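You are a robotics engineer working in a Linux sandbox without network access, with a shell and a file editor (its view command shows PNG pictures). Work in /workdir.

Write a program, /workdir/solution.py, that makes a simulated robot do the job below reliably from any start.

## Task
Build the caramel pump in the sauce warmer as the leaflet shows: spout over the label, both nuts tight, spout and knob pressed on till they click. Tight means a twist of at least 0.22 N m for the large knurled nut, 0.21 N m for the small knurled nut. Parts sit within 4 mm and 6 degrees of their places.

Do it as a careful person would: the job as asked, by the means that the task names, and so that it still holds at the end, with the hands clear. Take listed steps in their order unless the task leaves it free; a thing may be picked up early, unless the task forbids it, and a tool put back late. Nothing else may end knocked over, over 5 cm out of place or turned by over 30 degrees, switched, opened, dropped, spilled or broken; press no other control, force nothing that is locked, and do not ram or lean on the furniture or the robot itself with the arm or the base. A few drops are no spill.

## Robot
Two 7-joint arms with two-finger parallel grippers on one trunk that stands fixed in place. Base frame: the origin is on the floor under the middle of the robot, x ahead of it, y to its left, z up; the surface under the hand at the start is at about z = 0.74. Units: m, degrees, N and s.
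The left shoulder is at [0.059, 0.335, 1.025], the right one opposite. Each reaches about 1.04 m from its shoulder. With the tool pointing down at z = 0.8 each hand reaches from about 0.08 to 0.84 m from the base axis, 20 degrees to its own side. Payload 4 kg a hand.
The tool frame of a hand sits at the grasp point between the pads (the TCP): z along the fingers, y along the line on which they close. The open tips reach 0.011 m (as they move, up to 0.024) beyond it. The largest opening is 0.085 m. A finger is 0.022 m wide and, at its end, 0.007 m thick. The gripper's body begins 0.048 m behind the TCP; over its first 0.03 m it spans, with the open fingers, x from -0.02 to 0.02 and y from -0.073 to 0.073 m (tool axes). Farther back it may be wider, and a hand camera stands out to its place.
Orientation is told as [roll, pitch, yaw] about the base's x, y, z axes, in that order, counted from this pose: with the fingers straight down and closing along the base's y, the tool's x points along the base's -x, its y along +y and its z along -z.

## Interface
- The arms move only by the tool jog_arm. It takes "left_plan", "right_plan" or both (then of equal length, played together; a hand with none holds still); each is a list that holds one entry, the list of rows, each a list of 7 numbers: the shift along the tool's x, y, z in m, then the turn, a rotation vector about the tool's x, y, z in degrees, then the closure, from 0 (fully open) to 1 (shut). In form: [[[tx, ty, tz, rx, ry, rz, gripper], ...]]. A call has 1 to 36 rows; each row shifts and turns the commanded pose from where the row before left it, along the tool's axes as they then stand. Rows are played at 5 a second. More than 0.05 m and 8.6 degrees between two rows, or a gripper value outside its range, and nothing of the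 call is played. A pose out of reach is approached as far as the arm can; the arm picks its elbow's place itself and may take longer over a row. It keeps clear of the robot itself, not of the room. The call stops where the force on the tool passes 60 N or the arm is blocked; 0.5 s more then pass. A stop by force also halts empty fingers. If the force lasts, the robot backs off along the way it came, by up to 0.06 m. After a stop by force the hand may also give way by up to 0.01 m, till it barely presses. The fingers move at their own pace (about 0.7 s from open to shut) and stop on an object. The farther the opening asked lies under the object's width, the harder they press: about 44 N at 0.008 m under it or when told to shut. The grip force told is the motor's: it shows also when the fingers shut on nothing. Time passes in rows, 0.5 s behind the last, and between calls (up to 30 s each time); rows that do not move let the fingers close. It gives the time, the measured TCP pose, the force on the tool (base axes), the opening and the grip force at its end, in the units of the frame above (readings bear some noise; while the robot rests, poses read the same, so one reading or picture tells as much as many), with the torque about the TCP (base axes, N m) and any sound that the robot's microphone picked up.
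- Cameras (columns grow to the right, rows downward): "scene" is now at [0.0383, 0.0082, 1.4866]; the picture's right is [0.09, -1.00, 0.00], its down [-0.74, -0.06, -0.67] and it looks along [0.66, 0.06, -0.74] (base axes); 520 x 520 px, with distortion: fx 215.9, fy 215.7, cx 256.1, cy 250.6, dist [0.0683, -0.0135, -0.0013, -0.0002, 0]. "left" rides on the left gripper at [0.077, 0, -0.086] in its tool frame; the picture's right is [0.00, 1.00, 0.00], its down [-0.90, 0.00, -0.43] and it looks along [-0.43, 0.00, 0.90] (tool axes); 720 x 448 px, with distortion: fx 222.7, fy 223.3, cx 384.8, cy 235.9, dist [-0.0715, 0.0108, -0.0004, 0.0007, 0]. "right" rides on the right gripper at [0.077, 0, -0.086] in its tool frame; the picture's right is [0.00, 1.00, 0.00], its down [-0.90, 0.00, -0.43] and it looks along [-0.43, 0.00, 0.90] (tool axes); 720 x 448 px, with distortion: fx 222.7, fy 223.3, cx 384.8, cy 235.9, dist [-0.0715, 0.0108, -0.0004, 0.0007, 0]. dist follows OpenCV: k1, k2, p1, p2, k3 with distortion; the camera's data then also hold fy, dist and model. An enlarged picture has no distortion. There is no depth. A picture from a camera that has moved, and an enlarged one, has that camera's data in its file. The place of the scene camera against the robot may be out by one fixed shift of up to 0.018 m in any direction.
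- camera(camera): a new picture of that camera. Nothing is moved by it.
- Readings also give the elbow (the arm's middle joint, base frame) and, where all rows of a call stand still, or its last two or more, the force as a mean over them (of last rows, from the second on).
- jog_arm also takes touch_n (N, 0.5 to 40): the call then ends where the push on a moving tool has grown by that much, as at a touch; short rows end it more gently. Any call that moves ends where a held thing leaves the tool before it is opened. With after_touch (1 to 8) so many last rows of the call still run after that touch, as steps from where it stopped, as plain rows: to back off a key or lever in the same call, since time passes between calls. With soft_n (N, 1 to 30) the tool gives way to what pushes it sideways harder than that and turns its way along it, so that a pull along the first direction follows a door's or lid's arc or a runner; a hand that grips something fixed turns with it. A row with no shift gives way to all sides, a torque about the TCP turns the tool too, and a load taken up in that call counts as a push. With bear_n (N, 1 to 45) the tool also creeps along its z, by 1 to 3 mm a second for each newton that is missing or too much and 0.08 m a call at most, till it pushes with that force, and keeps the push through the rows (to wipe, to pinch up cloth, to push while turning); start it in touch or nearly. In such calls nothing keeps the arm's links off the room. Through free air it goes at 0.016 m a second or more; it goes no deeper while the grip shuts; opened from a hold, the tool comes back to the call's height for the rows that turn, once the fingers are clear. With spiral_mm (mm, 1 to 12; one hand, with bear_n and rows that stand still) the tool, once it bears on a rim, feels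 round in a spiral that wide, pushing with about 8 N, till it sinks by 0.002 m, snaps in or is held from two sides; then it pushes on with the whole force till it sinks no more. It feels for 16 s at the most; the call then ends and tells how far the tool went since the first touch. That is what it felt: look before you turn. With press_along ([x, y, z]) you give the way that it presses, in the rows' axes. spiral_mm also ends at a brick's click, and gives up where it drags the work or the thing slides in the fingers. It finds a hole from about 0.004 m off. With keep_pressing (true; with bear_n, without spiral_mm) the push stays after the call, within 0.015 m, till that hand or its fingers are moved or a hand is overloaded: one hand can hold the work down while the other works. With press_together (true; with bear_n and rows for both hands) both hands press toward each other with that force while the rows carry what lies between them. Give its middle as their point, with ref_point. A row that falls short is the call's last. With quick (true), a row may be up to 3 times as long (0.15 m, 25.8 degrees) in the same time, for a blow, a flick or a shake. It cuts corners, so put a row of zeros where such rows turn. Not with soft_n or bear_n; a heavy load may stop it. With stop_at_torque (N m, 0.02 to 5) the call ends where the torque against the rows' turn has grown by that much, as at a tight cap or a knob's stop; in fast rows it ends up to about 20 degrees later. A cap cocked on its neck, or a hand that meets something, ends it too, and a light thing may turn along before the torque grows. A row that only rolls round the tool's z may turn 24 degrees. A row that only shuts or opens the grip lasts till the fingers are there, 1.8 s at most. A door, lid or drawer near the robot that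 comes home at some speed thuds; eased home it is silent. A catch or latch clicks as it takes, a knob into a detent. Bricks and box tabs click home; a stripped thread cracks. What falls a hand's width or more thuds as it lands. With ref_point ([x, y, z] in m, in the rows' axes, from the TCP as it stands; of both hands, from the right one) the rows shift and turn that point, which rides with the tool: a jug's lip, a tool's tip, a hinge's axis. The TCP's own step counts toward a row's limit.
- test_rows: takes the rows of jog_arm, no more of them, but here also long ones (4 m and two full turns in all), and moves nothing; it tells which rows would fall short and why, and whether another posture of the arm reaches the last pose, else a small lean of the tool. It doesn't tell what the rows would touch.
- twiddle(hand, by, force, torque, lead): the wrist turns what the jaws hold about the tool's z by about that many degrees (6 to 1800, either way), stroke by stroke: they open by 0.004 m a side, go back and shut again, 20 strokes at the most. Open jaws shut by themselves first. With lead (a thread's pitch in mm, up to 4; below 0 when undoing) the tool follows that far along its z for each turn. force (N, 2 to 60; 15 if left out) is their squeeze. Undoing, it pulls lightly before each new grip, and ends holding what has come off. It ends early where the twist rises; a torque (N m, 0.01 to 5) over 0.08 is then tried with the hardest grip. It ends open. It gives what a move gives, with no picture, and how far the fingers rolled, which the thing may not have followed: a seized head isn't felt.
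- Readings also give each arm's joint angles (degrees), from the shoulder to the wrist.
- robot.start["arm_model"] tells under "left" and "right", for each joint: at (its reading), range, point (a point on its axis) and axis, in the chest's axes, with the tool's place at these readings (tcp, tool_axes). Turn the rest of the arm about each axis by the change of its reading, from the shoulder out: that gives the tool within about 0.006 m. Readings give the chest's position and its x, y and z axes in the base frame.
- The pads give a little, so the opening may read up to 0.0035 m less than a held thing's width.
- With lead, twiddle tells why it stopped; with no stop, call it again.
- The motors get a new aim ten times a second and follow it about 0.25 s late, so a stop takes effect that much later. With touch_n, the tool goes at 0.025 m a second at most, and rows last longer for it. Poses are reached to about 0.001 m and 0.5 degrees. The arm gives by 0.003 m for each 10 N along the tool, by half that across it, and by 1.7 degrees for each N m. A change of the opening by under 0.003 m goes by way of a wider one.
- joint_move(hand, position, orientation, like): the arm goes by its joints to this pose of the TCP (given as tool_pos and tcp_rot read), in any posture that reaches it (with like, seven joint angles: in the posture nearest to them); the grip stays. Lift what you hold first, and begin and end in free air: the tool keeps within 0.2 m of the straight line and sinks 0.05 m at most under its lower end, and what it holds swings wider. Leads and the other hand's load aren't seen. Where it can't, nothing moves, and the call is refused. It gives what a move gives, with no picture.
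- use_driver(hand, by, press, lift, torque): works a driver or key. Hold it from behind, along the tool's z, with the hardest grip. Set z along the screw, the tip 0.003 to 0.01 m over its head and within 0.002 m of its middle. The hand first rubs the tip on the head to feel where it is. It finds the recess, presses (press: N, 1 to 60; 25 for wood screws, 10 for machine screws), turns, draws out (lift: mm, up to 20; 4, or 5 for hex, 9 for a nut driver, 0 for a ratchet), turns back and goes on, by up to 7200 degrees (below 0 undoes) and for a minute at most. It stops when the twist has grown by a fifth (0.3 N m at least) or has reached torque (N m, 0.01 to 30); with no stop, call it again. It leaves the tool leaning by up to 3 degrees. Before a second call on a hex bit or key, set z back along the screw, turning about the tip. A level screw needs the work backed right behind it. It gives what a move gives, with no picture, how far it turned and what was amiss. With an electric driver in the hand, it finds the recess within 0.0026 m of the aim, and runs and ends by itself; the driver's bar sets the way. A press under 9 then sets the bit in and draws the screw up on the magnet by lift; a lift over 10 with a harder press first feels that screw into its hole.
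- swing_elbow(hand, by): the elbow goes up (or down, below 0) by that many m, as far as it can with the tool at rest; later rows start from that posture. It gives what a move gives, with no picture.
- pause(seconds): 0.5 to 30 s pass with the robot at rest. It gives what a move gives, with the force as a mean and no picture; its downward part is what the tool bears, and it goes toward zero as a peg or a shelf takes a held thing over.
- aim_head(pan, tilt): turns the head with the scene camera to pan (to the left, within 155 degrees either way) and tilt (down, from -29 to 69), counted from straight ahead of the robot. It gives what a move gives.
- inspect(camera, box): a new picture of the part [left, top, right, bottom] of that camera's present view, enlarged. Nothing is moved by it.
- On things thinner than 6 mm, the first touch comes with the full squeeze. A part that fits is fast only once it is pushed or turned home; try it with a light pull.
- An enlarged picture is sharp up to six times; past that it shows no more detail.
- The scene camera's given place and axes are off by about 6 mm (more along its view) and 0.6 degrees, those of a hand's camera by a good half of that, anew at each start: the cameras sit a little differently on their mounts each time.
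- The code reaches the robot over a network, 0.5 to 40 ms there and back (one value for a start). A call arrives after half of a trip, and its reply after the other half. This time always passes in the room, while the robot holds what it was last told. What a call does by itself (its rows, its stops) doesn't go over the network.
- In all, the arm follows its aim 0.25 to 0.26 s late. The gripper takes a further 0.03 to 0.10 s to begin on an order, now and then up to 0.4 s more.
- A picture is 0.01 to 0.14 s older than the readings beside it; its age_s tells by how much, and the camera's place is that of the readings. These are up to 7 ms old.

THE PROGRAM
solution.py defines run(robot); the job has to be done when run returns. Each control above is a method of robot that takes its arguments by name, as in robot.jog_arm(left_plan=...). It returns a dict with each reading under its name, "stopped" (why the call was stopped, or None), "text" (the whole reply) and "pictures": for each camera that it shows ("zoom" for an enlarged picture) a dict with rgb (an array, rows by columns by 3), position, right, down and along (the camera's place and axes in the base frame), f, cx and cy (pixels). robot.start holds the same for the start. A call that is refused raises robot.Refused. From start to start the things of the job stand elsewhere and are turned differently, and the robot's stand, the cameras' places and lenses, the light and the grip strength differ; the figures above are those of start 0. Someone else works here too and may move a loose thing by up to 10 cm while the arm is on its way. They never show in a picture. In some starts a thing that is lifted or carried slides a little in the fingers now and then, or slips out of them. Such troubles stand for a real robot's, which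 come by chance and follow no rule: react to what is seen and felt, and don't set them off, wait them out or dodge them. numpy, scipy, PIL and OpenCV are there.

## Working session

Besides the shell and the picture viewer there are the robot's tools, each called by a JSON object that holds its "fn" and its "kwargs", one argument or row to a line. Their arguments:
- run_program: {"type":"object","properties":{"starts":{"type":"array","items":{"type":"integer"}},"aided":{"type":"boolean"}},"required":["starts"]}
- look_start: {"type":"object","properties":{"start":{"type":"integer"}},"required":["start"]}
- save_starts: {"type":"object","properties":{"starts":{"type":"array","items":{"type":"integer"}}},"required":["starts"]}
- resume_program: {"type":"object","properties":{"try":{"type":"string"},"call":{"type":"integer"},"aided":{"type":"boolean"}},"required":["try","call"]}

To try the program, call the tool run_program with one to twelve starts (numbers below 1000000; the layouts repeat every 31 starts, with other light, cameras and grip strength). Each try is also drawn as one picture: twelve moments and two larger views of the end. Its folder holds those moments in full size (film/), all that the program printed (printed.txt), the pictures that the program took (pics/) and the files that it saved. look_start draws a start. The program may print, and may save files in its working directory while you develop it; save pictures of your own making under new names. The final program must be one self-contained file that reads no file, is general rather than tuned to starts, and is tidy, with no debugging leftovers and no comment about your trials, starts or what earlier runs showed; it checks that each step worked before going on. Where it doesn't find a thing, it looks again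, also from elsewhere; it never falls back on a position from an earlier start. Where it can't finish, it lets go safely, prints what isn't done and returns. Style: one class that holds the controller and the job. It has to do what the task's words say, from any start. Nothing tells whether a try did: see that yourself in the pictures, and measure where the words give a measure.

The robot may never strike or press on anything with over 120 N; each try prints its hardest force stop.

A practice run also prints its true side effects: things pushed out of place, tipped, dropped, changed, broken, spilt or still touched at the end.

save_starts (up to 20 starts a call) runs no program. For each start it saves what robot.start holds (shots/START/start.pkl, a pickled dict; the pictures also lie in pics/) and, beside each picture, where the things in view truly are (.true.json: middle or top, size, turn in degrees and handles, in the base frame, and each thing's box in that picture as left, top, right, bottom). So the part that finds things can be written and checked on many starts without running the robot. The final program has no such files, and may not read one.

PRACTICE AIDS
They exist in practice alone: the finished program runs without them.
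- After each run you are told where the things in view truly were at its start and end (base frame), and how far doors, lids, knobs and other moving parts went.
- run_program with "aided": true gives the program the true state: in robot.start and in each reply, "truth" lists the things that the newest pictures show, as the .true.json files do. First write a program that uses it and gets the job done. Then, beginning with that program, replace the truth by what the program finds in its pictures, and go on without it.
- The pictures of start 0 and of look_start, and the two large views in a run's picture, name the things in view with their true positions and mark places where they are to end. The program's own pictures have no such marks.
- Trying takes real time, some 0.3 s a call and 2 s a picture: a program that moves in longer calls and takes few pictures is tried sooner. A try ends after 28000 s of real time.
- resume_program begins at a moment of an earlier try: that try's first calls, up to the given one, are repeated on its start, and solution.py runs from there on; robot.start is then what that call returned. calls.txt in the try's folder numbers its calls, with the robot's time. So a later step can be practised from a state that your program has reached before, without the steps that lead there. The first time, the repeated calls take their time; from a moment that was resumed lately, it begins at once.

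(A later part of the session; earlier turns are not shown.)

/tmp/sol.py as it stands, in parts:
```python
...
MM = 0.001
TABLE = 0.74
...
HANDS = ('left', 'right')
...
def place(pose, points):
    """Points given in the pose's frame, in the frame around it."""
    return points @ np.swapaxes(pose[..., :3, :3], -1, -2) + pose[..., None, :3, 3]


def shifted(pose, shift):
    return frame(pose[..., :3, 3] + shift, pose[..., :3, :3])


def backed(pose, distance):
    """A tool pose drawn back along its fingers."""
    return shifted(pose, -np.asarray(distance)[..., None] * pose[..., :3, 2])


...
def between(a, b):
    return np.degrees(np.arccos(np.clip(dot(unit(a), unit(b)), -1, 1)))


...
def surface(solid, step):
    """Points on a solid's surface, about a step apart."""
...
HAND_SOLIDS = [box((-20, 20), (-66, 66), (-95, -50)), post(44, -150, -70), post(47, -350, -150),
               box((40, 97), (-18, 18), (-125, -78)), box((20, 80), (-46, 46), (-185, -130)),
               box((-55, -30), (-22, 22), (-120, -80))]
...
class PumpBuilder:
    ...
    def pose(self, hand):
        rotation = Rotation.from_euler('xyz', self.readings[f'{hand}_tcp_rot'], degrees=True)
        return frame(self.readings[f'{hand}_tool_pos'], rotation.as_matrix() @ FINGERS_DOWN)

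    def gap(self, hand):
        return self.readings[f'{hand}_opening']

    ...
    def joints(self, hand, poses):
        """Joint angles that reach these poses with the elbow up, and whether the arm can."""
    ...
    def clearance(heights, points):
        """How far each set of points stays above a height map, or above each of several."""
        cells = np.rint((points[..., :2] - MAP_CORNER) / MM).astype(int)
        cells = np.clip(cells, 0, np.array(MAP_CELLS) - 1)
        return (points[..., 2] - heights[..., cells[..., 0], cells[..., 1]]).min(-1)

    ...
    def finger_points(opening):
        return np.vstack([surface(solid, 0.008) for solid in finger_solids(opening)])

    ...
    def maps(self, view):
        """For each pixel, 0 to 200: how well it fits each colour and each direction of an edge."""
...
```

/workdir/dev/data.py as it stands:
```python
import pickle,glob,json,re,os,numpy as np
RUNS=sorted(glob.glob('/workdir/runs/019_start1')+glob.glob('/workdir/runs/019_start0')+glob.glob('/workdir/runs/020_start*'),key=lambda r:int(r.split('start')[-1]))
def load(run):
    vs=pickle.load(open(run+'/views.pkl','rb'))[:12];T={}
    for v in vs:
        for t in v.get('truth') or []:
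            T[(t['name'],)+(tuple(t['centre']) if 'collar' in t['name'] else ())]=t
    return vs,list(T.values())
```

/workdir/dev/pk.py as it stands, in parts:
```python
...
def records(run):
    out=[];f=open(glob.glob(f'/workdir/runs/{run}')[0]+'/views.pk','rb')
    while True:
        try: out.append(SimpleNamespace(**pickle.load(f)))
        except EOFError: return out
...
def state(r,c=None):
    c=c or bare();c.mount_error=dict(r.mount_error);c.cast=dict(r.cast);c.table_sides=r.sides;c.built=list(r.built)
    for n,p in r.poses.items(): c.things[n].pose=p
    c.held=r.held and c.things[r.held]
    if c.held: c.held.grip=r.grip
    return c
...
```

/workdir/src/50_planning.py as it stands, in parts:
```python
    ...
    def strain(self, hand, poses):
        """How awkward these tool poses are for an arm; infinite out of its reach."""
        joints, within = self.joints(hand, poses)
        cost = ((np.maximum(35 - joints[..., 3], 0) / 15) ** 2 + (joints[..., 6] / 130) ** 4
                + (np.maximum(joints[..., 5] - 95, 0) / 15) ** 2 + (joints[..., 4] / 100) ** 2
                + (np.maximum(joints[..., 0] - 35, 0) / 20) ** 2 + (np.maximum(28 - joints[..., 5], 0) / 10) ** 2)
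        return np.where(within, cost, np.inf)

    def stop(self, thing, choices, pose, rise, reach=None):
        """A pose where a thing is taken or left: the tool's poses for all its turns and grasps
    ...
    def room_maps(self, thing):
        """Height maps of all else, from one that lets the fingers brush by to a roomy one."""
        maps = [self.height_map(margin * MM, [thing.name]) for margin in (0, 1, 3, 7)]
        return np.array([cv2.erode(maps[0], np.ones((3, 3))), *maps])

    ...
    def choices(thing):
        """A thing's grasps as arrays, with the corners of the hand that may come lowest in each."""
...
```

{"fn": "run_program", "kwargs": {
  "starts": [0,32,33,3,36,39,44,45,47,51,53,60],
  "aided": true
}}

```text
start 0: the program ran to its end; ended at 1187 s after 540 calls; force stops 0; side effects: none; picture: runs/025_start0/film.png
truly, at the start (base frame, m): sauce well middle [0.406, 0.068, 0.787], turned -169.0 degrees; pump body middle [0.546, 0.436, 0.796], turned -117.0 degrees; large valve ball middle [0.453, -0.092, 0.749], turned 60.0 degrees; small valve ball middle [0.747, -0.206, 0.746], turned -148.0 degrees; pump spring middle [0.391, -0.178, 0.767], turned -170.0 degrees; pump plunger middle [0.642, -0.25, 0.784], turned 129.0 degrees; pump cover middle [0.564, 0.218, 0.745], turned -97.0 degrees; portion collar middle [0.739, -0.046, 0.746], turned -73.0 degrees; portion collar middle [0.591, -0.137, 0.746], turned -7.0 degrees; large knurled nut middle [0.859, -0.206, 0.749], turned -64.0 degrees; small knurled nut middle [0.661, -0.106, 0.749], turned -123.0 degrees; pump spout middle [0.683, -0.363, 0.749], turned 128.0 degrees; brown pump knob middle [0.818, -0.102, 0.752], turned 34.0 degrees; drying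 board middle [0.525, -0.225, 0.753], turned -90.0 degrees
truly, at the end (base frame, m): sauce well middle [0.61, 0.04, 0.799], turned 89.0 degrees; pump body middle [0.611, 0.04, 0.812], turned -90.0 degrees; large valve ball middle [0.639, 0.04, 0.775], turned 96.0 degrees; pump spring middle [0.639, 0.04, 0.813], turned -95.0 degrees; pump plunger middle [0.64, 0.04, 0.885], turned -164.0 degrees; pump cover middle [0.611, 0.039, 0.852], turned -90.0 degrees; portion collar middle [0.639, 0.04, 0.893], turned -64.0 degrees; portion collar middle [0.64, 0.04, 0.881], turned 13.0 degrees; large knurled nut middle [0.639, 0.04, 0.866], turned -21.0 degrees; small knurled nut middle [0.575, 0.04, 0.866], turned -119.0 degrees; pump spout middle [0.535, 0.039, 0.888], turned -89.0 degrees; brown pump knob middle [0.64, 0.04, 0.93], turned 47.0 degrees
1s review knob True [77. 76. 64. 52.] err[ 0.3 -0.7 -0. ] tilt 0.0/0 |body err[1.2 0.2 0.6] tilt 0.1/0 yaw0.2 |plunger err[-0.3 -0.2 -0.1] tilt 1.3/0
The pump is built.
540 1187s end cpu 178 109 pics

start 32: the program ran to its end; ended at 1068 s after 489 calls; force stops 0; side effects: none; picture: runs/025_start32/film.png
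truly, at the start (base frame, m): sauce well middle [0.628, 0.077, 0.787], turned 40.0 degrees; pump body middle [0.461, 0.019, 0.796], turned -120.0 degrees; large valve ball middle [0.636, -0.193, 0.749], turned 92.0 degrees; small valve ball middle [0.428, -0.507, 0.758], turned -26.0 degrees; pump spring middle [0.764, -0.314, 0.767], turned 29.0 degrees; pump plunger middle [0.445, -0.422, 0.784], turned 119.0 degrees; pump cover middle [0.567, 0.297, 0.745], turned 92.0 degrees; portion collar middle [0.84, -0.226, 0.746], turned -125.0 degrees; portion collar middle [0.418, -0.511, 0.746], turned -50.0 degrees; large knurled nut middle [0.905, -0.277, 0.749], turned -27.0 degrees; small knurled nut middle [0.685, -0.455, 0.749], turned 4.0 degrees; pump spout middle [0.698, -0.357, 0.749], turned -176.0 degrees; brown pump knob middle [0.408, -0.234, 0.752], turned -144.0 degrees; drying board middle [0.575, -0.375, 0.753], turned -90.0 degrees
truly, at the end (base frame, m): sauce well middle [0.661, -0.11, 0.799], turned 89.0 degrees; pump body middle [0.662, -0.11, 0.812], turned -91.0 degrees; small valve ball middle [0.626, -0.111, 0.772], turned 8.0 degrees; pump spring middle [0.689, -0.11, 0.813], turned 59.0 degrees; pump plunger middle [0.69, -0.111, 0.885], turned -164.0 degrees; pump cover middle [0.662, -0.111, 0.852], turned -91.0 degrees; portion collar middle [0.69, -0.111, 0.881], turned -147.0 degrees; portion collar middle [0.69, -0.111, 0.893], turned -21.0 degrees; large knurled nut middle [0.69, -0.111, 0.866], turned -41.0 degrees; small knurled nut middle [0.626, -0.11, 0.866], turned 21.0 degrees; pump spout middle [0.586, -0.11, 0.888], turned -90.0 degrees; brown pump knob middle [0.69, -0.111, 0.93], turned 113.0 degrees; red tape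 gun middle [0.467, 0.845, 0.769], turned -70.0 degrees
review knob True [77. 75. 64. 51.] err[ 0.4 -1.  -0. ] tilt 0.0/0 |body err[-0.2 -1.6  0.6] tilt 0.2/0 yaw0.9 |plunger err[ 0.  -0.3 -0.2] tilt 1.7/0
The pump is built.
489 1068s end cpu 137 101 pics

start 33: the program ran to its end; ended at 1078 s after 480 calls; force stops 0; side effects: none; picture: runs/025_start33/film.png
truly, at the start (base frame, m): sauce well middle [0.42, 0.041, 0.787], turned -160.0 degrees; pump body middle [0.668, 0.282, 0.796], turned -100.0 degrees; large valve ball middle [0.684, -0.004, 0.761], turned -148.0 degrees; small valve ball middle [0.486, -0.294, 0.746], turned -124.0 degrees; pump spring middle [0.827, -0.3, 0.767], turned -86.0 degrees; pump plunger middle [0.878, -0.189, 0.784], turned -124.0 degrees; pump cover middle [0.545, 0.408, 0.745], turned -144.0 degrees; portion collar middle [0.684, -0.44, 0.746], turned -35.0 degrees; portion collar middle [0.685, -0.227, 0.746], turned 12.0 degrees; large knurled nut middle [0.733, 0.198, 0.749], turned 53.0 degrees; small knurled nut middle [0.743, 0.111, 0.749], turned -67.0 degrees; pump spout middle [0.437, -0.139, 0.749], turned -156.0 degrees; brown pump knob middle [0.68, -0.365, 0.752], turned 16.0 degrees; drying board middle [0.575, -0.275, 0.753], turned -90.0 degrees
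truly, at the end (base frame, m): sauce well middle [0.661, -0.011, 0.799], turned 90.0 degrees; pump body middle [0.661, -0.011, 0.812], turned -90.0 degrees; large valve ball middle [0.689, -0.012, 0.775], turned -169.0 degrees; small valve ball middle [0.625, -0.013, 0.772], turned -101.0 degrees; pump spring middle [0.688, -0.01, 0.813], turned -56.0 degrees; pump plunger middle [0.689, -0.011, 0.885], turned -108.0 degrees; pump cover middle [0.661, -0.011, 0.852], turned -90.0 degrees; portion collar middle [0.689, -0.011, 0.893], turned -7.0 degrees; portion collar middle [0.689, -0.011, 0.881], turned 11.0 degrees; large knurled nut middle [0.689, -0.011, 0.866], turned 28.0 degrees; small knurled nut middle [0.625, -0.012, 0.866], turned -49.0 degrees; pump spout middle [0.585, -0.011, 0.888], turned -91.0 degrees; brown pump knob middle [0.689, -0.011, 0.93], turned 11.0 degrees
s review knob True [78. 77. 63. 49.] err[ 1.  -0.3 -0. ] tilt 0.0/0 |body err[0.  1.1 0.3] tilt 0.1/0 yaw-0.3 |plunger err[ 0.8 -0.6 -0.1] tilt 1.7/0
The pump is built.
480 1078s end cpu 138 103 pics

start 3: the program ran to its end; ended at 1114 s after 492 calls; force stops 0; side effects: none; picture: runs/025_start3/film.png
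truly, at the start (base frame, m): sauce well middle [0.497, 0.122, 0.787], turned -93.0 degrees; pump body middle [0.633, 0.243, 0.796], turned 88.0 degrees; large valve ball middle [0.555, -0.391, 0.757], turned -136.0 degrees; small valve ball middle [0.673, 0.106, 0.746], turned 42.0 degrees; pump spring middle [0.636, -0.092, 0.767], turned 156.0 degrees; pump plunger middle [0.667, -0.172, 0.784], turned -77.0 degrees; pump cover middle [0.51, 0.445, 0.745], turned 16.0 degrees; portion collar middle [0.674, -0.268, 0.746], turned 56.0 degrees; portion collar middle [0.71, -0.423, 0.746], turned -125.0 degrees; large knurled nut middle [0.8, -0.1, 0.749], turned 132.0 degrees; small knurled nut middle [0.409, 0.013, 0.749], turned 22.0 degrees; pump spout middle [0.425, -0.109, 0.749], turned -173.0 degrees; brown pump knob middle [0.76, -0.301, 0.752], turned 81.0 degrees; drying board middle [0.565, -0.315, 0.753], turned -99.0 degrees; leaflet middle [0.834, 0.247, 0.873], turned -90.0 degrees
truly, at the end (base frame, m): sauce well middle [0.611, -0.01, 0.799], turned -91.0 degrees; pump body middle [0.611, -0.01, 0.812], turned -92.0 degrees; large valve ball middle [0.64, -0.01, 0.775], turned 46.0 degrees; small valve ball middle [0.575, -0.008, 0.772], turned -80.0 degrees; pump plunger middle [0.64, -0.011, 0.885], turned -64.0 degrees; pump cover middle [0.612, -0.01, 0.852], turned -92.0 degrees; portion collar middle [0.64, -0.011, 0.893], turned 76.0 degrees; portion collar middle [0.64, -0.011, 0.881], turned -67.0 degrees; large knurled nut middle [0.639, -0.011, 0.866], turned 82.0 degrees; small knurled nut middle [0.575, -0.009, 0.866], turned -1.0 degrees; pump spout middle [0.536, -0.009, 0.888], turned -89.0 degrees; brown pump knob middle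 [0.64, -0.011, 0.93], turned 103.0 degrees
review knob True [67. 64. 53. 43.] err[-0.6 -0.6 -0. ] tilt 0.0/0 |body err[ 0.2 -2.2  0.3] tilt 0.2/0 yaw1.8 |plunger err[-0.4 -1.5 -0.1] tilt 0.5/0
The pump is built.
492 1114s end cpu 165 104 pics

start 36: the program ran to its end; ended at 1169 s after 523 calls; force stops 0; side effects: none; picture: runs/025_start36/film.png
truly, at the start (base frame, m): sauce well middle [0.517, 0.015, 0.787], turned -49.0 degrees; pump body middle [0.607, 0.19, 0.796], turned 12.0 degrees; large valve ball middle [0.555, -0.141, 0.749], turned 119.0 degrees; small valve ball middle [0.488, -0.471, 0.746], turned 129.0 degrees; pump spring middle [0.676, -0.275, 0.752], turned 89.0 degrees; pump plunger middle [0.473, -0.239, 0.784], turned -148.0 degrees; pump cover middle [0.618, 0.371, 0.745], turned 15.0 degrees; portion collar middle [0.51, -0.191, 0.746], turned 111.0 degrees; portion collar middle [0.845, -0.476, 0.746], turned 146.0 degrees; large knurled nut middle [0.754, -0.194, 0.749], turned -114.0 degrees; small knurled nut middle [0.742, -0.363, 0.749], turned 136.0 degrees; pump spout middle [0.769, -0.326, 0.749], turned 50.0 degrees; brown pump knob middle [0.658, -0.507, 0.752], turned -100.0 degrees; drying board middle [0.605, -0.31, 0.753], turned -91.0 degrees; leaflet middle [0.809, 0.24, 0.873], turned -92.0 degrees
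truly, at the end (base frame, m): sauce well middle [0.66, -0.061, 0.799], turned -90.0 degrees; pump body middle [0.66, -0.061, 0.812], turned -89.0 degrees; large valve ball middle [0.687, -0.06, 0.775], turned 60.0 degrees; small valve ball middle [0.624, -0.062, 0.772], turned 139.0 degrees; pump spring middle [0.687, -0.06, 0.813], turned -76.0 degrees; pump plunger middle [0.688, -0.06, 0.885], turned -88.0 degrees; pump cover middle [0.66, -0.061, 0.852], turned -89.0 degrees; portion collar middle [0.688, -0.061, 0.893], turned -176.0 degrees; portion collar middle [0.688, -0.061, 0.881], turned -178.0 degrees; large knurled nut middle [0.688, -0.061, 0.866], turned -144.0 degrees; small knurled nut middle [0.624, -0.061, 0.866], turned 109.0 degrees; pump spout middle [0.584, -0.061, 0.888], turned -90.0 degrees; brown pump knob middle [0.688, -0.06, 0.93], turned -54.0 degrees
eview knob True [58. 55. 44. 32.] err[-0.3 -1.1 -0. ] tilt 0.0/0 |body err[-1.8  1.3  0.5] tilt 0.1/0 yaw-1.5 |plunger err[-0.5 -1.4 -0.1] tilt 1.2/0
The pump is built.
523 1169s end cpu 181 109 pics

start 39: the program ran to its end; ended at 1082 s after 469 calls; force stops 0; side effects: none; picture: runs/025_start39/film.png
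truly, at the start (base frame, m): sauce well middle [0.766, 0.148, 0.787], turned -180.0 degrees; pump body middle [0.461, 0.141, 0.796], turned 110.0 degrees; large valve ball middle [0.479, 0.06, 0.749], turned -29.0 degrees; small valve ball middle [0.62, -0.129, 0.746], turned -167.0 degrees; pump spring middle [0.429, -0.381, 0.752], turned -87.0 degrees; pump plunger middle [0.645, -0.207, 0.784], turned 15.0 degrees; pump cover middle [0.617, 0.276, 0.745], turned 52.0 degrees; portion collar middle [0.702, -0.29, 0.746], turned 71.0 degrees; portion collar middle [0.715, -0.171, 0.746], turned 167.0 degrees; large knurled nut middle [0.57, -0.169, 0.749], turned 97.0 degrees; small knurled nut middle [0.879, -0.115, 0.749], turned -73.0 degrees; pump spout middle [0.431, -0.184, 0.752], turned 3.0 degrees; brown pump knob middle [0.662, -0.351, 0.752], turned 55.0 degrees; drying board middle [0.485, -0.275, 0.753], turned -87.0 degrees
truly, at the end (base frame, m): sauce well middle [0.659, -0.01, 0.799], turned -89.0 degrees; pump body middle [0.659, -0.009, 0.812], turned -89.0 degrees; large valve ball middle [0.687, -0.008, 0.775], turned -34.0 degrees; small valve ball middle [0.623, -0.011, 0.772], turned -58.0 degrees; pump spring middle [0.688, -0.009, 0.813], turned -53.0 degrees; pump plunger middle [0.686, -0.008, 0.885], turned 31.0 degrees; pump cover middle [0.66, -0.01, 0.852], turned -89.0 degrees; portion collar middle [0.687, -0.008, 0.893], turned 62.0 degrees; portion collar middle [0.687, -0.009, 0.881], turned -147.0 degrees; large knurled nut middle [0.687, -0.009, 0.866], turned 111.0 degrees; small knurled nut middle [0.623, -0.01, 0.866], turned -37.0 degrees; pump spout middle [0.584, -0.01, 0.888], turned -90.0 degrees; brown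 pump knob middle [0.686, -0.008, 0.93], turned 85.0 degrees
s review knob True [78. 76. 65. 51.] err[-0.1  0.3 -0.1] tilt 0.0/1 |body err[1.9 1.  0.7] tilt 0.0/0 yaw-1.4 |plunger err[ 0.4 -0.4 -0.1] tilt 0.7/1
The pump is built.
469 1082s end cpu 146 101 pics

start 44: the program ran to its end; ended at 941 s after 382 calls; force stops 0; side effects: none; picture: runs/025_start44/film.png
truly, at the start (base frame, m): sauce well middle [0.636, 0.261, 0.787], turned 89.0 degrees; pump body middle [0.462, 0.196, 0.796], turned -158.0 degrees; large valve ball middle [0.475, 0.002, 0.749], turned -122.0 degrees; small valve ball middle [0.589, -0.273, 0.746], turned 162.0 degrees; pump spring middle [0.57, -0.022, 0.767], turned -65.0 degrees; pump plunger middle [0.48, -0.163, 0.792], turned -95.0 degrees; pump cover middle [0.56, 0.465, 0.745], turned -143.0 degrees; portion collar middle [0.531, 0.06, 0.746], turned -67.0 degrees; portion collar middle [0.45, 0.021, 0.746], turned 89.0 degrees; large knurled nut middle [0.793, -0.07, 0.749], turned -13.0 degrees; small knurled nut middle [0.782, 0.044, 0.749], turned 56.0 degrees; pump spout middle [0.869, -0.224, 0.749], turned 34.0 degrees; brown pump knob middle [0.706, 0.026, 0.752], turned 123.0 degrees; drying board middle [0.462, -0.147, 0.753], turned -80.0 degrees; leaflet middle [0.855, 0.357, 0.873], turned -95.0 degrees
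truly, at the end (base frame, m): sauce well middle [0.611, 0.14, 0.799], turned 89.0 degrees; pump body middle [0.61, 0.14, 0.812], turned -91.0 degrees; large valve ball middle [0.638, 0.139, 0.775], turned 64.0 degrees; small valve ball middle [0.574, 0.14, 0.772], turned 53.0 degrees; pump spring middle [0.638, 0.14, 0.813], turned -51.0 degrees; pump plunger middle [0.639, 0.14, 0.885], turned -70.0 degrees; pump cover middle [0.611, 0.14, 0.852], turned -91.0 degrees; portion collar middle [0.531, 0.06, 0.746], turned -67.0 degrees; portion collar middle [0.45, 0.021, 0.746], turned 89.0 degrees; large knurled nut middle [0.638, 0.139, 0.866], turned 10.0 degrees; small knurled nut middle [0.574, 0.141, 0.866], turned 42.0 degrees; pump spout middle [0.869, -0.224, 0.749], turned 34.0 degrees; brown pump knob middle [0.706, 0.026, 0.752], turned 123.0 degrees; green pop mould middle [0.567, -0.805, 0.79], turned -90.0 degrees
t True 0.63 v1 moved 1 err[0.8 0.8 0.2] tilt 97.3/97
Stopped, as no grasp was found that takes the spout to its place. Not done: spout, first collar, second collar, knob.
382 940s end cpu 131 81 pics

start 45: the program ran to its end; ended at 175 s after 56 calls; force stops 0; side effects: none; picture: runs/025_start45/film.png
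truly, at the start (base frame, m): sauce well middle [0.394, -0.076, 0.787], turned -118.0 degrees; pump body middle [0.665, 0.231, 0.796], turned 166.0 degrees; large valve ball middle [0.657, -0.069, 0.761], turned 60.0 degrees; small valve ball middle [0.589, -0.231, 0.746], turned -99.0 degrees; pump spring middle [0.816, -0.297, 0.767], turned -176.0 degrees; pump plunger middle [0.789, -0.218, 0.784], turned -174.0 degrees; pump cover middle [0.487, 0.366, 0.745], turned -50.0 degrees; portion collar middle [0.429, -0.228, 0.746], turned -82.0 degrees; portion collar middle [0.753, -0.408, 0.746], turned -132.0 degrees; large knurled nut middle [0.859, -0.095, 0.749], turned -150.0 degrees; small knurled nut middle [0.593, -0.529, 0.749], turned -34.0 degrees; pump spout middle [0.692, -0.204, 0.749], turned -148.0 degrees; brown pump knob middle [0.641, -0.373, 0.752], turned 34.0 degrees; drying board middle [0.525, -0.325, 0.753], turned -90.0 degrees; leaflet middle [0.833, 0.205, 0.873], turned -86.0 degrees
truly, at the end (base frame, m): sauce well middle [0.394, -0.076, 0.787], turned -118.0 degrees; pump body middle [0.665, 0.231, 0.796], turned 166.0 degrees; large valve ball middle [0.657, -0.069, 0.761], turned 60.0 degrees; small valve ball middle [0.589, -0.231, 0.746], turned -99.0 degrees; pump spring middle [0.816, -0.297, 0.767], turned -176.0 degrees; pump plunger middle [0.789, -0.218, 0.784], turned -174.0 degrees; pump cover middle [0.487, 0.366, 0.745], turned -50.0 degrees; portion collar middle [0.429, -0.228, 0.746], turned -82.0 degrees; portion collar middle [0.753, -0.408, 0.746], turned -132.0 degrees; large knurled nut middle [0.859, -0.095, 0.749], turned -150.0 degrees; small knurled nut middle [0.593, -0.529, 0.749], turned -34.0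 degrees; pump spout middle [0.692, -0.204, 0.749], turned -148.0 degrees; brown pump knob middle [0.641, -0.373, 0.752], turned 34.0 degrees
hat takes the small ball to its place. Not done: well, body, small ball, large ball, spring, plunger, cover, small nut, large nut, spout, first collar, second collar, knob.
56 175s end cpu 75 24 pics

start 47: the program ran to its end; ended at 1027 s after 436 calls; force stops 0; side effects: none; picture: runs/025_start47/film.png
truly, at the start (base frame, m): sauce well middle [0.475, 0.1, 0.787], turned -73.0 degrees; pump body middle [0.655, 0.12, 0.796], turned -107.0 degrees; large valve ball middle [0.449, -0.113, 0.749], turned -91.0 degrees; small valve ball middle [0.705, -0.204, 0.746], turned 103.0 degrees; pump spring middle [0.598, -0.425, 0.767], turned -107.0 degrees; pump plunger middle [0.542, -0.511, 0.784], turned -34.0 degrees; pump cover middle [0.522, 0.392, 0.745], turned 162.0 degrees; portion collar middle [0.731, -0.155, 0.746], turned 154.0 degrees; portion collar middle [0.729, 0.013, 0.746], turned 91.0 degrees; large knurled nut middle [0.354, -0.095, 0.749], turned 123.0 degrees; small knurled nut middle [0.418, -0.102, 0.749], turned 105.0 degrees; pump spout middle [0.753, -0.331, 0.749], turned 100.0 degrees; brown pump knob middle [0.616, -0.358, 0.752], turned 8.0 degrees; drying board middle [0.525, -0.325, 0.753], turned -90.0 degrees; leaflet middle [0.882, 0.15, 0.873], turned -89.0 degrees
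truly, at the end (base frame, m): sauce well middle [0.611, -0.06, 0.799], turned -91.0 degrees; pump body middle [0.611, -0.06, 0.812], turned -91.0 degrees; large valve ball middle [0.639, -0.06, 0.775], turned -137.0 degrees; pump spring middle [0.639, -0.061, 0.813], turned -67.0 degrees; pump plunger middle [0.64, -0.061, 0.885], turned 9.0 degrees; pump cover middle [0.611, -0.06, 0.852], turned -90.0 degrees; portion collar middle [0.639, -0.061, 0.881], turned -109.0 degrees; portion collar middle [0.64, -0.061, 0.893], turned 87.0 degrees; large knurled nut middle [0.639, -0.06, 0.866], turned 107.0 degrees; small knurled nut middle [0.575, -0.059, 0.866], turned 93.0 degrees; pump spout middle [0.536, -0.06, 0.888], turned -90.0 degrees; brown pump knob middle [0.64, -0.061, 0.93], turned 43.0 degrees
 review knob True [79. 77. 63. 50.] err[-0.1 -0.1 -0. ] tilt 0.0/0 |body err[-0.2 -0.7  0.4] tilt 0.1/0 yaw1.7 |plunger err[-0.1 -0.  -0.1] tilt 1.2/0
The pump is built.
436 1027s end cpu 144 96 pics

start 51: the program ran to its end; ended at 447 s after 200 calls; force stops 0; side effects: none; picture: runs/025_start51/film.png
truly, at the start (base frame, m): sauce well middle [0.568, 0.114, 0.787], turned -169.0 degrees; pump body middle [0.727, 0.135, 0.796], turned 166.0 degrees; large valve ball middle [0.479, 0.105, 0.749], turned 81.0 degrees; small valve ball middle [0.687, -0.241, 0.746], turned 160.0 degrees; pump spring middle [0.873, -0.321, 0.767], turned -151.0 degrees; pump plunger middle [0.579, -0.143, 0.749], turned -82.0 degrees; pump cover middle [0.652, 0.288, 0.745], turned -160.0 degrees; portion collar middle [0.84, -0.269, 0.746], turned -67.0 degrees; portion collar middle [0.562, -0.53, 0.746], turned -123.0 degrees; large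 knurled nut middle [0.501, -0.094, 0.749], turned 79.0 degrees; small knurled nut middle [0.645, -0.411, 0.749], turned 108.0 degrees; pump spout middle [0.81, -0.456, 0.749], turned -82.0 degrees; brown pump knob middle [0.738, -0.268, 0.752], turned -40.0 degrees; leaflet middle [0.895, 0.207, 0.873], turned -88.0 degrees
truly, at the end (base frame, m): sauce well middle [0.661, -0.059, 0.799], turned -90.0 degrees; pump body middle [0.661, -0.058, 0.812], turned -90.0 degrees; large valve ball middle [0.69, -0.058, 0.775], turned 127.0 degrees; small valve ball middle [0.625, -0.057, 0.772], turned 175.0 degrees; pump spring middle [0.689, -0.058, 0.813], turned -106.0 degrees; pump plunger middle [0.579, -0.143, 0.749], turned -82.0 degrees; pump cover middle [0.652, 0.288, 0.745], turned -160.0 degrees; portion collar middle [0.84, -0.269, 0.746], turned -67.0 degrees; portion collar middle [0.562, -0.53, 0.746], turned -123.0 degrees; large knurled nut middle [0.501, -0.094, 0.749], turned 79.0 degrees; small knurled nut middle [0.645, -0.411, 0.749], turned 108.0 degrees; pump spout middle [0.81, -0.456, 0.749], turned -82.0 degrees; brown pump knob middle [0.738, -0.268, 0.752], turned -40.0 degrees
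 tilt 96.9/96
Stopped, as no grasp was found that takes the plunger to its place. Not done: plunger, cover, small nut, large nut, spout, first collar, second collar, knob.
200 447s end cpu 91 53 pics

start 53: the program ran to its end; ended at 1094 s after 501 calls; force stops 0; side effects: none; picture: runs/025_start53/film.png
truly, at the start (base frame, m): sauce well middle [0.651, -0.026, 0.787], turned 10.0 degrees; pump body middle [0.459, 0.063, 0.796], turned 67.0 degrees; large valve ball middle [0.792, -0.239, 0.749], turned -53.0 degrees; small valve ball middle [0.426, -0.202, 0.746], turned 15.0 degrees; pump spring middle [0.518, -0.371, 0.752], turned 106.0 degrees; pump plunger middle [0.462, -0.123, 0.784], turned -5.0 degrees; pump cover middle [0.603, 0.147, 0.745], turned -143.0 degrees; portion collar middle [0.765, -0.508, 0.746], turned 28.0 degrees; portion collar middle [0.597, -0.496, 0.746], turned 88.0 degrees; large knurled nut middle [0.761, -0.222, 0.749], turned 116.0 degrees; small knurled nut middle [0.554, -0.61, 0.749], turned -55.0 degrees; pump spout middle [0.754, -0.306, 0.749], turned -80.0 degrees; brown pump knob middle [0.656, -0.341, 0.752], turned 11.0 degrees; drying board middle [0.464, -0.446, 0.753], turned -83.0 degrees
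truly, at the end (base frame, m): sauce well middle [0.609, -0.16, 0.799], turned -90.0 degrees; pump body middle [0.609, -0.159, 0.812], turned -90.0 degrees; small valve ball middle [0.572, -0.159, 0.772], turned 17.0 degrees; pump spring middle [0.636, -0.158, 0.813], turned 66.0 degrees; pump plunger middle [0.637, -0.159, 0.885], turned -21.0 degrees; pump cover middle [0.608, -0.159, 0.852], turned -90.0 degrees; portion collar middle [0.637, -0.158, 0.881], turned 57.0 degrees; portion collar middle [0.637, -0.159, 0.893], turned -172.0 degrees; large knurled nut middle [0.637, -0.159, 0.866], turned 101.0 degrees; small knurled nut middle [0.573, -0.159, 0.866], turned -27.0 degrees; pump spout middle [0.533, -0.16, 0.888], turned -90.0 degrees; brown pump knob middle [0.637, -0.159, 0.93], turned 31.0 degrees; drying board middle [0.463, -0.446, 0.753], turned -83.0 degrees; red tape gun middle [0.418, 0.795, 0.769], turned -70.0 degrees
review knob True [77. 74. 61. 50.] err[-0.5  0.3 -0. ] tilt 0.0/0 |body err[-1.   0.7  0.4] tilt 0.2/0 yaw0.4 |plunger err[-0.8  1.  -0.2] tilt 2.2/0
The pump is built.
501 1094s end cpu 157 105 pics

start 60: the program ran to its end; ended at 1031 s after 449 calls; force stops 0; side effects: none; picture: runs/025_start60/film.png
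truly, at the start (base frame, m): sauce well middle [0.493, 0.141, 0.787], turned -101.0 degrees; pump body middle [0.586, 0.257, 0.796], turned 79.0 degrees; large valve ball middle [0.445, 0.049, 0.749], turned 96.0 degrees; small valve ball middle [0.708, -0.277, 0.746], turned -13.0 degrees; pump spring middle [0.449, -0.123, 0.767], turned 15.0 degrees; pump plunger middle [0.601, -0.214, 0.749], turned 27.0 degrees; pump cover middle [0.529, 0.411, 0.745], turned -115.0 degrees; portion collar middle [0.558, 0.053, 0.746], turned 156.0 degrees; portion collar middle [0.636, -0.216, 0.746], turned 10.0 degrees; large knurled nut middle [0.781, -0.169, 0.749], turned 2.0 degrees; small knurled nut middle [0.387, -0.436, 0.749], turned -9.0 degrees; pump spout middle [0.71, -0.367, 0.749], turned 6.0 degrees; brown pump knob middle [0.432, -0.295, 0.752], turned 18.0 degrees; leaflet middle [0.861, 0.231, 0.873], turned -78.0 degrees; drying board middle [0.525, -0.325, 0.753], turned -90.0 degrees
truly, at the end (base frame, m): sauce well middle [0.61, -0.06, 0.799], turned -91.0 degrees; pump body middle [0.609, -0.059, 0.812], turned -90.0 degrees; large valve ball middle [0.637, -0.058, 0.775], turned -121.0 degrees; small valve ball middle [0.573, -0.058, 0.772], turned 10.0 degrees; pump spring middle [0.637, -0.059, 0.813], turned 17.0 degrees; pump plunger middle [0.638, -0.059, 0.885], turned 114.0 degrees; pump cover middle [0.61, -0.059, 0.852], turned -90.0 degrees; portion collar middle [0.638, -0.059, 0.893], turned 149.0 degrees; portion collar middle [0.638, -0.059, 0.881], turned 22.0 degrees; large knurled nut middle [0.637, -0.059, 0.866], turned 5.0 degrees; small knurled nut middle [0.573, -0.059, 0.866], turned 23.0 degrees; pump spout middle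 [0.534, -0.059, 0.888], turned -89.0 degrees; brown pump knob middle [0.638, -0.059, 0.93], turned 47.0 degrees
 review knob True [79. 77. 63. 50.] err[-0.3 -0.1 -0. ] tilt 0.0/0 |body err[ 2.4 -0.   0.4] tilt 0.0/0 yaw0.5 |plunger err[-0.2 -0.5 -0.1] tilt 1.2/0
The pump is built.
449 1030s end cpu 144 99 pics
```

```bash
cd /workdir
cat > dev/an.sh <<'E'
#!/bin/bash
# anomalies of a batch
for d in /workdir/runs/$1_*; do echo "## ${d##*/}"; grep -v "^[0-9]* [0-9]*s \(=====\|calib\|inhand\|end\|stock\)" $d/log.txt | grep -v "thud  set_fingers\|snap  bear\|rose to the torque\|set_down True\|tighten True\|pick .* True\|lower .* True\|review .* True\|plan .* final\|study .* True 0\.[6-9][0-9] v1 moved [0-3] \|pump is built\|asked; the.*set_down\|plan spout .* relay\|did not go in" | sed 's/stopped in row \([0-9]*\) (.* hand): the force on the tool changed by as much as was asked; the/touch r\1/' | cut -c1-170 | head -${2:-14}; done
E
chmod +x dev/an.sh; dev/an.sh 025 20
```

```text
## 025_start0
216 438s   ! jog_arm {} stopped in row 17 (right hand): the held thing left the tool; the commanded pose is now th thud  travel
The plunger slipped out of the fingers.
216 438s   travel failed insert right [638.5  39.4 967.5] [33. 49.  0. 45.  0. 75. -3.] [18.5, 54.7, -43.4, 44.7, 37.0, 80.0, -17.7]
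222 448s study plunger True 0.61 v2 moved 2 err[ 0.5 -2.6 -0.1] tilt 97.6/96
222 448s plan plunger right relay [ 660.  -226.   753.8] tilt 8>7 pad [0. 0. 6.] 9s
231 475s   ! jog_arm {} stopped in row 10 (right hand): the held thing left the tool; the commanded pose is now th   travel
The plunger slipped out of the fingers.
231 475s   travel failed set_down right [ 660.  -217.5  799.2] [14. 55.  0. 65.  7. 62. 73.] [3.9, 55.1, -27.2, 71.6, 21.7, 57.8, -65.7]
231 475s set_down False
237 487s study plunger True 0.62 v2 moved 1 err[ 1.2 -1.7 -0.3] tilt 96.7/96
355 786s   ! jog_arm {} stopped in row 8 (right hand): the held thing left the tool; the commanded pose is now the   travel
The large nut slipped out of the fingers.
355 786s   travel failed insert right [634.2  36.9 976.6] [33. 40.  0. 64.  1. 55. -3.] [11.6, 59.6, -8.5, 57.8, 7.9, 42.7, 0.9]
463 1062s study first collar True 0.94 v1 moved 4 err[-0.   0.1  0.1] tilt 0.0/0
The second collar is no longer where it was.
489 1106s pick second collar False gap 32.3 
493 1113s study second collar True 0.92 v1 moved 53 err[0.2 0.1 0.1] tilt 0.0/0
## 025_start3
49 151s study spout True 0.50 v1 moved 1 err[-1.3 -1.3  0.2] tilt 97.0/97
53 159s study spring True 0.48 v2 moved 0 err[-0.3  0.7  0.6] tilt 0.1/0
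172 368s study spring True 0.43 v2 moved 0 err[0.  0.6 0.6] tilt 0.1/0
237 485s   ! jog_arm {} stopped in row 19 (left hand): the held thing left the tool; the commanded pose is now the   travel
The cover slipped out of the fingers.
237 485s   travel failed insert left [602.9 -12.1 970.6] [ 32.  51.   0.  41.   0.  88. -32.] [15.8, 43.8, -17.3, 70.2, 12.7, 67.3, -56.8]
325 722s   ! jog_arm {} stopped in row 7 (right hand): the held thing left the tool; the commanded pose is now the   travel
The large nut slipped out of the fingers.
325 722s   travel failed insert right [636.8 -13.6 976. ] [29. 44.  0. 54. -0. 72.  1.] [18.8, 61.9, -5.3, 34.9, 5.1, 73.0, -3.0]
376 898s study spout True 0.50 v1 moved 0 err[-1.6 -1.3  0.3] tilt 96.8/97
439 1028s study second collar True 0.51 v2 moved 0 err[-0.5 -0.5  0.1] tilt 0.0/0
## 025_start32
51 148s study second collar True 0.82 v2 moved 0 err[ 0.5 -0.5  0.1] tilt 0.0/0
57 161s study small ball True 0.51 v1 moved 1 err[-0.2 -0.6  0.6] tilt 0.0/0
111 254s study small ball True 0.55 v1 moved 0 err[-0.  -0.3  0.6] tilt 0.0/0
The cover is no longer where it was.
211 424s pick cover False gap 64.5 
215 428s study cover True 0.85 v1 moved 59 err[-0.4 -0.8 -0. ] tilt 0.0/0 yaw-0.4
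236 458s   ! jog_arm {'touch_n': 3} touch r4 c   lower
236 458s lower cover False h-seat 19.7 [-0.5, 0.4, -2.0]
247 472s   ! jog_arm {'touch_n': 3} touch r4 c   lower
247 472s lower cover False h-seat 21.9 [0.0, -0.3, 0.2]
253 482s   ! jog_arm {'touch_n': 3} touch r3 c   lower
253 482s lower cover False h-seat 21.4 [-0.6, 0.7, -0.3]
261 493s   ! jog_arm {'touch_n': 3} touch r4 c   lower
261 493s lower cover False h-seat 21.8 [0.6, 0.5, 0.2]
364 855s study spout True 0.58 v1 moved 1 err[-1.  -1.3  0. ] tilt 97.2/97
## 025_start33
49 149s study spout True 0.58 v1 moved 0 err[-1.3 -1.6  0.5] tilt 96.7/97
51 152s study large ball True 0.59 v1 moved 1 err[ 0.6 -0.8  0.2] tilt 0.0/0
55 160s study large ball True 0.58 v1 moved 0 err[ 0.7 -0.8  0.2] tilt 0.0/0
335 819s study spout True 0.58 v1 moved 0 err[-1.3 -1.8  0.5] tilt 96.6/97
347 849s   ! jog_arm {} stopped in row 17 (left hand): the held thing left the tool; the commanded pose is now the thud  travel
The spout slipped out of the fingers.
347 849s   travel failed insert left [599.1   9.4 951.2] [   1.   63.    0.   86.  -91.   89. -122.] [10.0, 47.3, -30.6, 86.1, -12.3, 39.4, -35.0]
354 868s study spout True 0.57 v2 moved 0 err[1.4 0.8 0.1] tilt 97.0/97
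453 1026s   ! jog_arm {} stopped in row 16 (right hand): the held thing left the tool; the commanded pose is now th   travel
The knob slipped out of the fingers.
453 1026s   travel failed insert right [687.8 -14.  974.2] [26. 53.  0. 37. -1. 80.  4.] [20.0, 47.1, -1.4, 55.1, 0.6, 67.8, 2.7]
457 1032s study knob True 0.63 v1 moved 8 err[ 0.9 -0.6  0. ] tilt 90.2/90
## 025_start36
50 157s study well True 0.57 v2 moved 0 err[-0.6 -0.7  0. ] tilt 0.1/0 yaw0.7
55 175s study spout True 0.53 v2 moved 1 err[-0.4 -1.2  0.2] tilt 95.2/97
59 185s study spring True 0.53 v2 moved 1 err[ 0.3 -0.7 -0.1] tilt 90.8/90
67 202s study well True 0.57 v2 moved 1 err[-0.2 -1.4 -0.1] tilt 0.0/0 yaw0.3
109 273s   ! jog_arm {} stopped in row 10 (left hand): the held thing left the tool; the commanded pose is now the   travel
The body slipped out of the fingers.
109 273s   travel failed insert left [687.8 -50.8 985.5] [ 20.  57.   0.  33. -29.  80.  73.] [12.6, 32.7, -12.3, 85.4, 9.0, 42.2, -0.6]
113 280s plan body left relay [576. 150. 740.] tilt 0>0 pad [ 28.   0. 104.] 1s
222 452s study spring True 0.46 v2 moved 1 err[-0.3 -0.2 -0.4] tilt 91.0/90
313 617s study small nut True 0.63 v2 moved 1 err[ 0.3 -0.8  0.1] tilt 0.0/0
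398 945s study spout True 0.54 v1 moved 1 err[-0.2 -0.4  0.3] tilt 96.1/97
412 980s study spout True 0.59 v1 moved 1 err[-1.4  1.   0.3] tilt 97.0/97
485 1110s   ! jog_arm {'touch_n': 3} touch r7    lower
## 025_start39
51 162s study spout True 0.55 v2 moved 3 err[-1.5 -0.  -0.1] tilt 79.4/80
55 174s study spring True 0.52 v2 moved 1 err[ 0.1 -0.6 -0.2] tilt 89.4/90
162 372s study spring True 0.48 v2 moved 1 err[ 0.5 -1.  -0.2] tilt 89.7/90
340 872s study spout True 0.52 v2 moved 1 err[-2.7 -0.1  0. ] tilt 79.2/80
357 900s study spout True 0.55 v1 moved 0 err[-1.7  1.   0.3] tilt 96.8/97
## 025_start44
58 172s study well True 0.74 v2 moved 0 err[ 0.6  0.7 -0. ] tilt 0.1/0 yaw-0.4
88 226s study body True 0.81 v2 moved 0 err[0.3 0.3 0.4] tilt 0.2/0 yaw-0.2
206 430s study plunger True 0.78 v2 moved 1 err[0.4 0.3 0.3] tilt 0.1/0
252 519s   ! jog_arm {} stopped in row 9 (left hand): the held thing left the tool; the commanded pose is now the    travel
The cover slipped out of the fingers.
252 519s   travel failed insert left [602.3 140.9 970.4] [ 19.  40.   0.  63.   0.  77. -20.] [19.3, 46.3, 33.5, 92.1, -31.3, 50.8, 55.9]
Stopped, as no grasp was found that takes the spout to its place. Not done: spout, first collar, second collar, knob.
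## 025_start45
51 161s study large ball True 0.57 v1 moved 1 err[ -69.5 -164.8  -12. ] tilt 0.0/0
55 165s study small ball True 0.56 v1 moved 0 err[ 66.4 163.4  12.6] tilt 0.0/0
Stopped, as no grasp was found that takes the small ball to its place. Not done: well, body, small ball, large ball, spring, plunger, cover, small nut, large nut, spout, 
## 025_start47
318 801s study spout True 0.58 v1 moved 1 err[ 0.6  1.2 -0. ] tilt 96.2/97
333 830s study spout True 0.57 v1 moved 0 err[-1.2  0.9  0.4] tilt 96.5/97
387 935s   travel failed pick left [733.7  30.3 796.1] [ 16.  79.   0.  14. -20.  87.  90.] [-96.7, 21.6, -78.8, 92.0, 21.3, 84.4, 16.4]
387 935s pick second collar False gap 20.8 
## 025_start51
51 159s study plunger True 0.56 v2 moved 1 err[-1.9  0.3 -0.2] tilt 97.0/96
199 432s study plunger True 0.55 v2 moved 0 err[-2.   0.2 -0.2] tilt 96.9/96
Stopped, as no grasp was found that takes the plunger to its place. Not done: plunger, cover, small nut, large nut, spout, first collar, second collar, knob.
## 025_start53
49 152s study spout True 0.53 v1 moved 1 err[-0.5 -0.6 -0.6] tilt 97.6/97
53 161s study spring True 0.52 v2 moved 4 err[-1.1 -1.2  2.7] tilt 77.7/90
61 177s study well True 0.78 v2 moved 0 err[-0.4  0.3 -0. ] tilt 0.1/0 yaw0.5
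125 283s study small ball True 0.59 v1 moved 1 err[-0.7  1.5  0.5] tilt 0.0/0
178 356s study spring True 0.51 v2 moved 1 err[-1.2 -0.4  2.7] tilt 77.2/90
191 379s study spring True 0.48 v1 moved 4 err[-0.7 -0.4 -0.1] tilt 90.0/90
The small nut is no longer where it was.
273 541s pick small nut False gap 37.4 
277 547s study small nut True 0.80 v1 moved 56 err[-1.3  0.3  0.1] tilt 0.0/0
366 866s study spout True 0.55 v1 moved 0 err[-0.4 -0.9 -0.7] tilt 97.3/97
385 899s study spout True 0.54 v1 moved 1 err[-1.2 -1.   0.3] tilt 96.6/97
## 025_start60
53 162s study small ball True 0.56 v1 moved 1 err[-2.7  0.8  0.5] tilt 0.0/0
136 311s study large ball True 0.58 v1 moved 1 err[ 2.6 -0.6  0. ] tilt 0.0/0
329 817s study spout True 0.59 v1 moved 0 err[ 1.3 -0.5 -0.1] tilt 96.5/97
346 850s study spout True 0.59 v1 moved 1 err[-1.7  1.1  0.4] tilt 96.7/97
The second collar is no longer where it was.
403 953s pick second collar False gap 31.7 
407 960s study second collar True 0.93 v1 moved 54 err[ 0.4 -1.   0.1] tilt 0.0/0
```

```bash
cd /workdir && cat > dev/g2.py <<'E'
from pk import *
def load_state(run,name):
    r=records(run)[-1];c=state(r);c.failed_grasps=[];c.active='right'
    c.hand_points=np.vstack([surface(s,.016) for s in HAND_SOLIDS]);return c,c.things[name]
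if __name__=='__main__':
  for run,name in (('025_start44','spout'),('025_start51','plunger'),('025_start45','small ball')):
    c,t=load_state(run,name);ch=c.choices(t);print(run,name,t.pose[:3,3],t.pose[:3,0],t.pose[:3,2],c.things['warmer'].pose[:3,3])
    tools=t.pose@t.turns[:,None]@ch.poses
    lowest=tools[...,2,3]+np.einsum('kgi,gni->kgn',tools[...,2,:3],ch.corners).min(-1)
    ok=(lowest>TABLE+.9*MM)&(tools[...,2,2]<.2);T=tools[ok];print(' above table',ok.sum(),'tilts',np.unique(between(T[:,:3,2],-Z).round()))
    for h in HANDS:
        j,w=c.joints(h,T);print(' ',h,'within',w.sum(),'best elbow',np.sort(j[:,3])[-3:],[np.isfinite(c.strain(h,p)).sum() for p in(T,shifted(T,.05*Z),shifted(backed(T,.03),.025*Z))])
    st=c.stop(t,ch,t.pose,.05);i,j=np.nonzero(np.isfinite(st.costs).any(0));T=st.tools[i,j];maps=c.room_maps(t)
    for o in np.unique(ch.openings[j]):
        m=ch.openings[j]==o;print('  opening',o,m.sum(),np.sort(c.clearance(maps[0],place(T[m],c.finger_points(o))))[-3:]*1e3)
E
python3 dev/g2.py; grep -A12 "===== cover" runs/025_start32/log.txt | cut -c1-150 | tail -6;  grep "inhand\|review \(body\|plunger\|cover\)" runs/025_start32/log.txt | cut -c1-200
```

```text
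025_start44 spout [ 0.92 -0.24  0.75] [ 0.57 -0.82 -0.  ] [-0.81 -0.57 -0.13] [0.61 0.14 0.74]
 above table 84 tilts [ 0.  7. 15.]
  left within 0 best elbow [0. 0. 0.] [np.int64(0), np.int64(0), np.int64(0)]
  right within 0 best elbow [0. 0. 0.] [np.int64(0), np.int64(0), np.int64(0)]
025_start51 plunger [ 0.62 -0.14  0.75] [ 0.12  0.01 -0.99] [-0.99 -0.07 -0.12] [ 0.66 -0.06  0.74]
 above table 308 tilts [ 7.  8. 16. 17. 22. 23. 26. 27. 37. 38. 40. 47. 49. 53. 54. 57. 58. 67. 68. 69. 77. 83.]
  left within 165 best elbow [89.96 89.96 90.82] [np.int64(165), np.int64(170), np.int64(167)]
  right within 109 best elbow [133.3  133.44 133.75] [np.int64(109), np.int64(140), np.int64(136)]
  opening 0.018000000000000002 76 [-42.08   2.3    2.3 ]
  opening 0.033 125 [-62.22 -61.7  -61.63]
025_start45 small ball [ 0.66 -0.07  0.75] [ 1. -0.  0.] [-0. -0.  1.] [ 0.61 -0.06  0.74]
 above table 7176 tilts [ 0. 10. 14. 19. 20. 21. 22. 25. 27. 28. 30. 31. 32. 34. 35. 38. 40. 41. 44. 46. 47. 50. 51. 53. 54. 55. 60. 61. 62. 63. 64. 75. 76. 90.]
  left within 2737 best elbow [109.24 109.39 109.49] [np.int64(2737), np.int64(2809), np.int64(2745)]
  right within 3454 best elbow [120.68 121.21 121.23] [np.int64(3454), np.int64(3534), np.int64(3359)]
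  opening 0.017 2510 [-0.07 -0.07 -0.07]
  opening 0.021 1983 [-27.86 -26.86 -26.86]
223 438s pick cover True gap 55.9 
225 446s inhand err[-1.7 -0.2  0.3] tilt 0.4/1 yaw-0.4
236 458s   ! jog_arm {'touch_n': 3} stopped in row 4 (left hand): the force on the tool changed by as much as was asked; the c   lower
236 458s lower cover False h-seat 19.7 [-0.5, 0.4, -2.0]
The cover did not go in.
247 472s   ! jog_arm {'touch_n': 3} stopped in row 4 (left hand): the force on the tool changed by as much as was asked; the c   lower
70 185s inhand err[0.9 0.5 0.1] tilt 0.2/1 yaw-0.1
94 222s inhand err[ 0.4 -0.2 -0.1] tilt 0.4/0 yaw0.2
105 244s review body True [75. 57. 54. 49.] err[0.2 0.6 0.5] tilt 0.0/0 yaw0.5
126 278s inhand err[-0.1  0.3  0.5] tilt 0.3/2
149 314s inhand err[-0.1 -0.2  0.5] tilt 0.2/8
171 350s inhand err[ 0.3 -0.3  0.2] tilt 0.2/0
193 393s inhand err[0.9 0.3 0.7] tilt 0.1/0
205 410s review plunger True [42. 38. 36. 36.] err[ 0.9  0.  -0. ] tilt 0.0/0 |body err[ 0.3 -0.5  0.5] tilt 0.2/0 yaw0.8
225 446s inhand err[-1.7 -0.2  0.3] tilt 0.4/1 yaw-0.4
276 521s review cover True [83. 58. 57. 40.] err[ 0.  -0.2 -0.1] tilt 0.0/0 yaw-0.1 |body err[ 0.6 -0.7  0.5] tilt 0.2/0 yaw-0.1 |plunger err[ 0.8 -1.  -0. ] tilt 1.0/0
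291 548s inhand err[ 0.1  0.1 -0.5] tilt 0.1/0
332 709s inhand err[0.1 0.6 0.2] tilt 0.2/0
395 915s inhand err[-0.1  0.  -2.1] tilt 0.3/0
425 966s inhand err[-0.3  0.2 -0.6] tilt 0.2/0
447 1004s inhand err[ 0.7  0.1 -0.3] tilt 0.2/0
476 1045s inhand err[0.3 0.2 0.4] tilt 0.3/0
```

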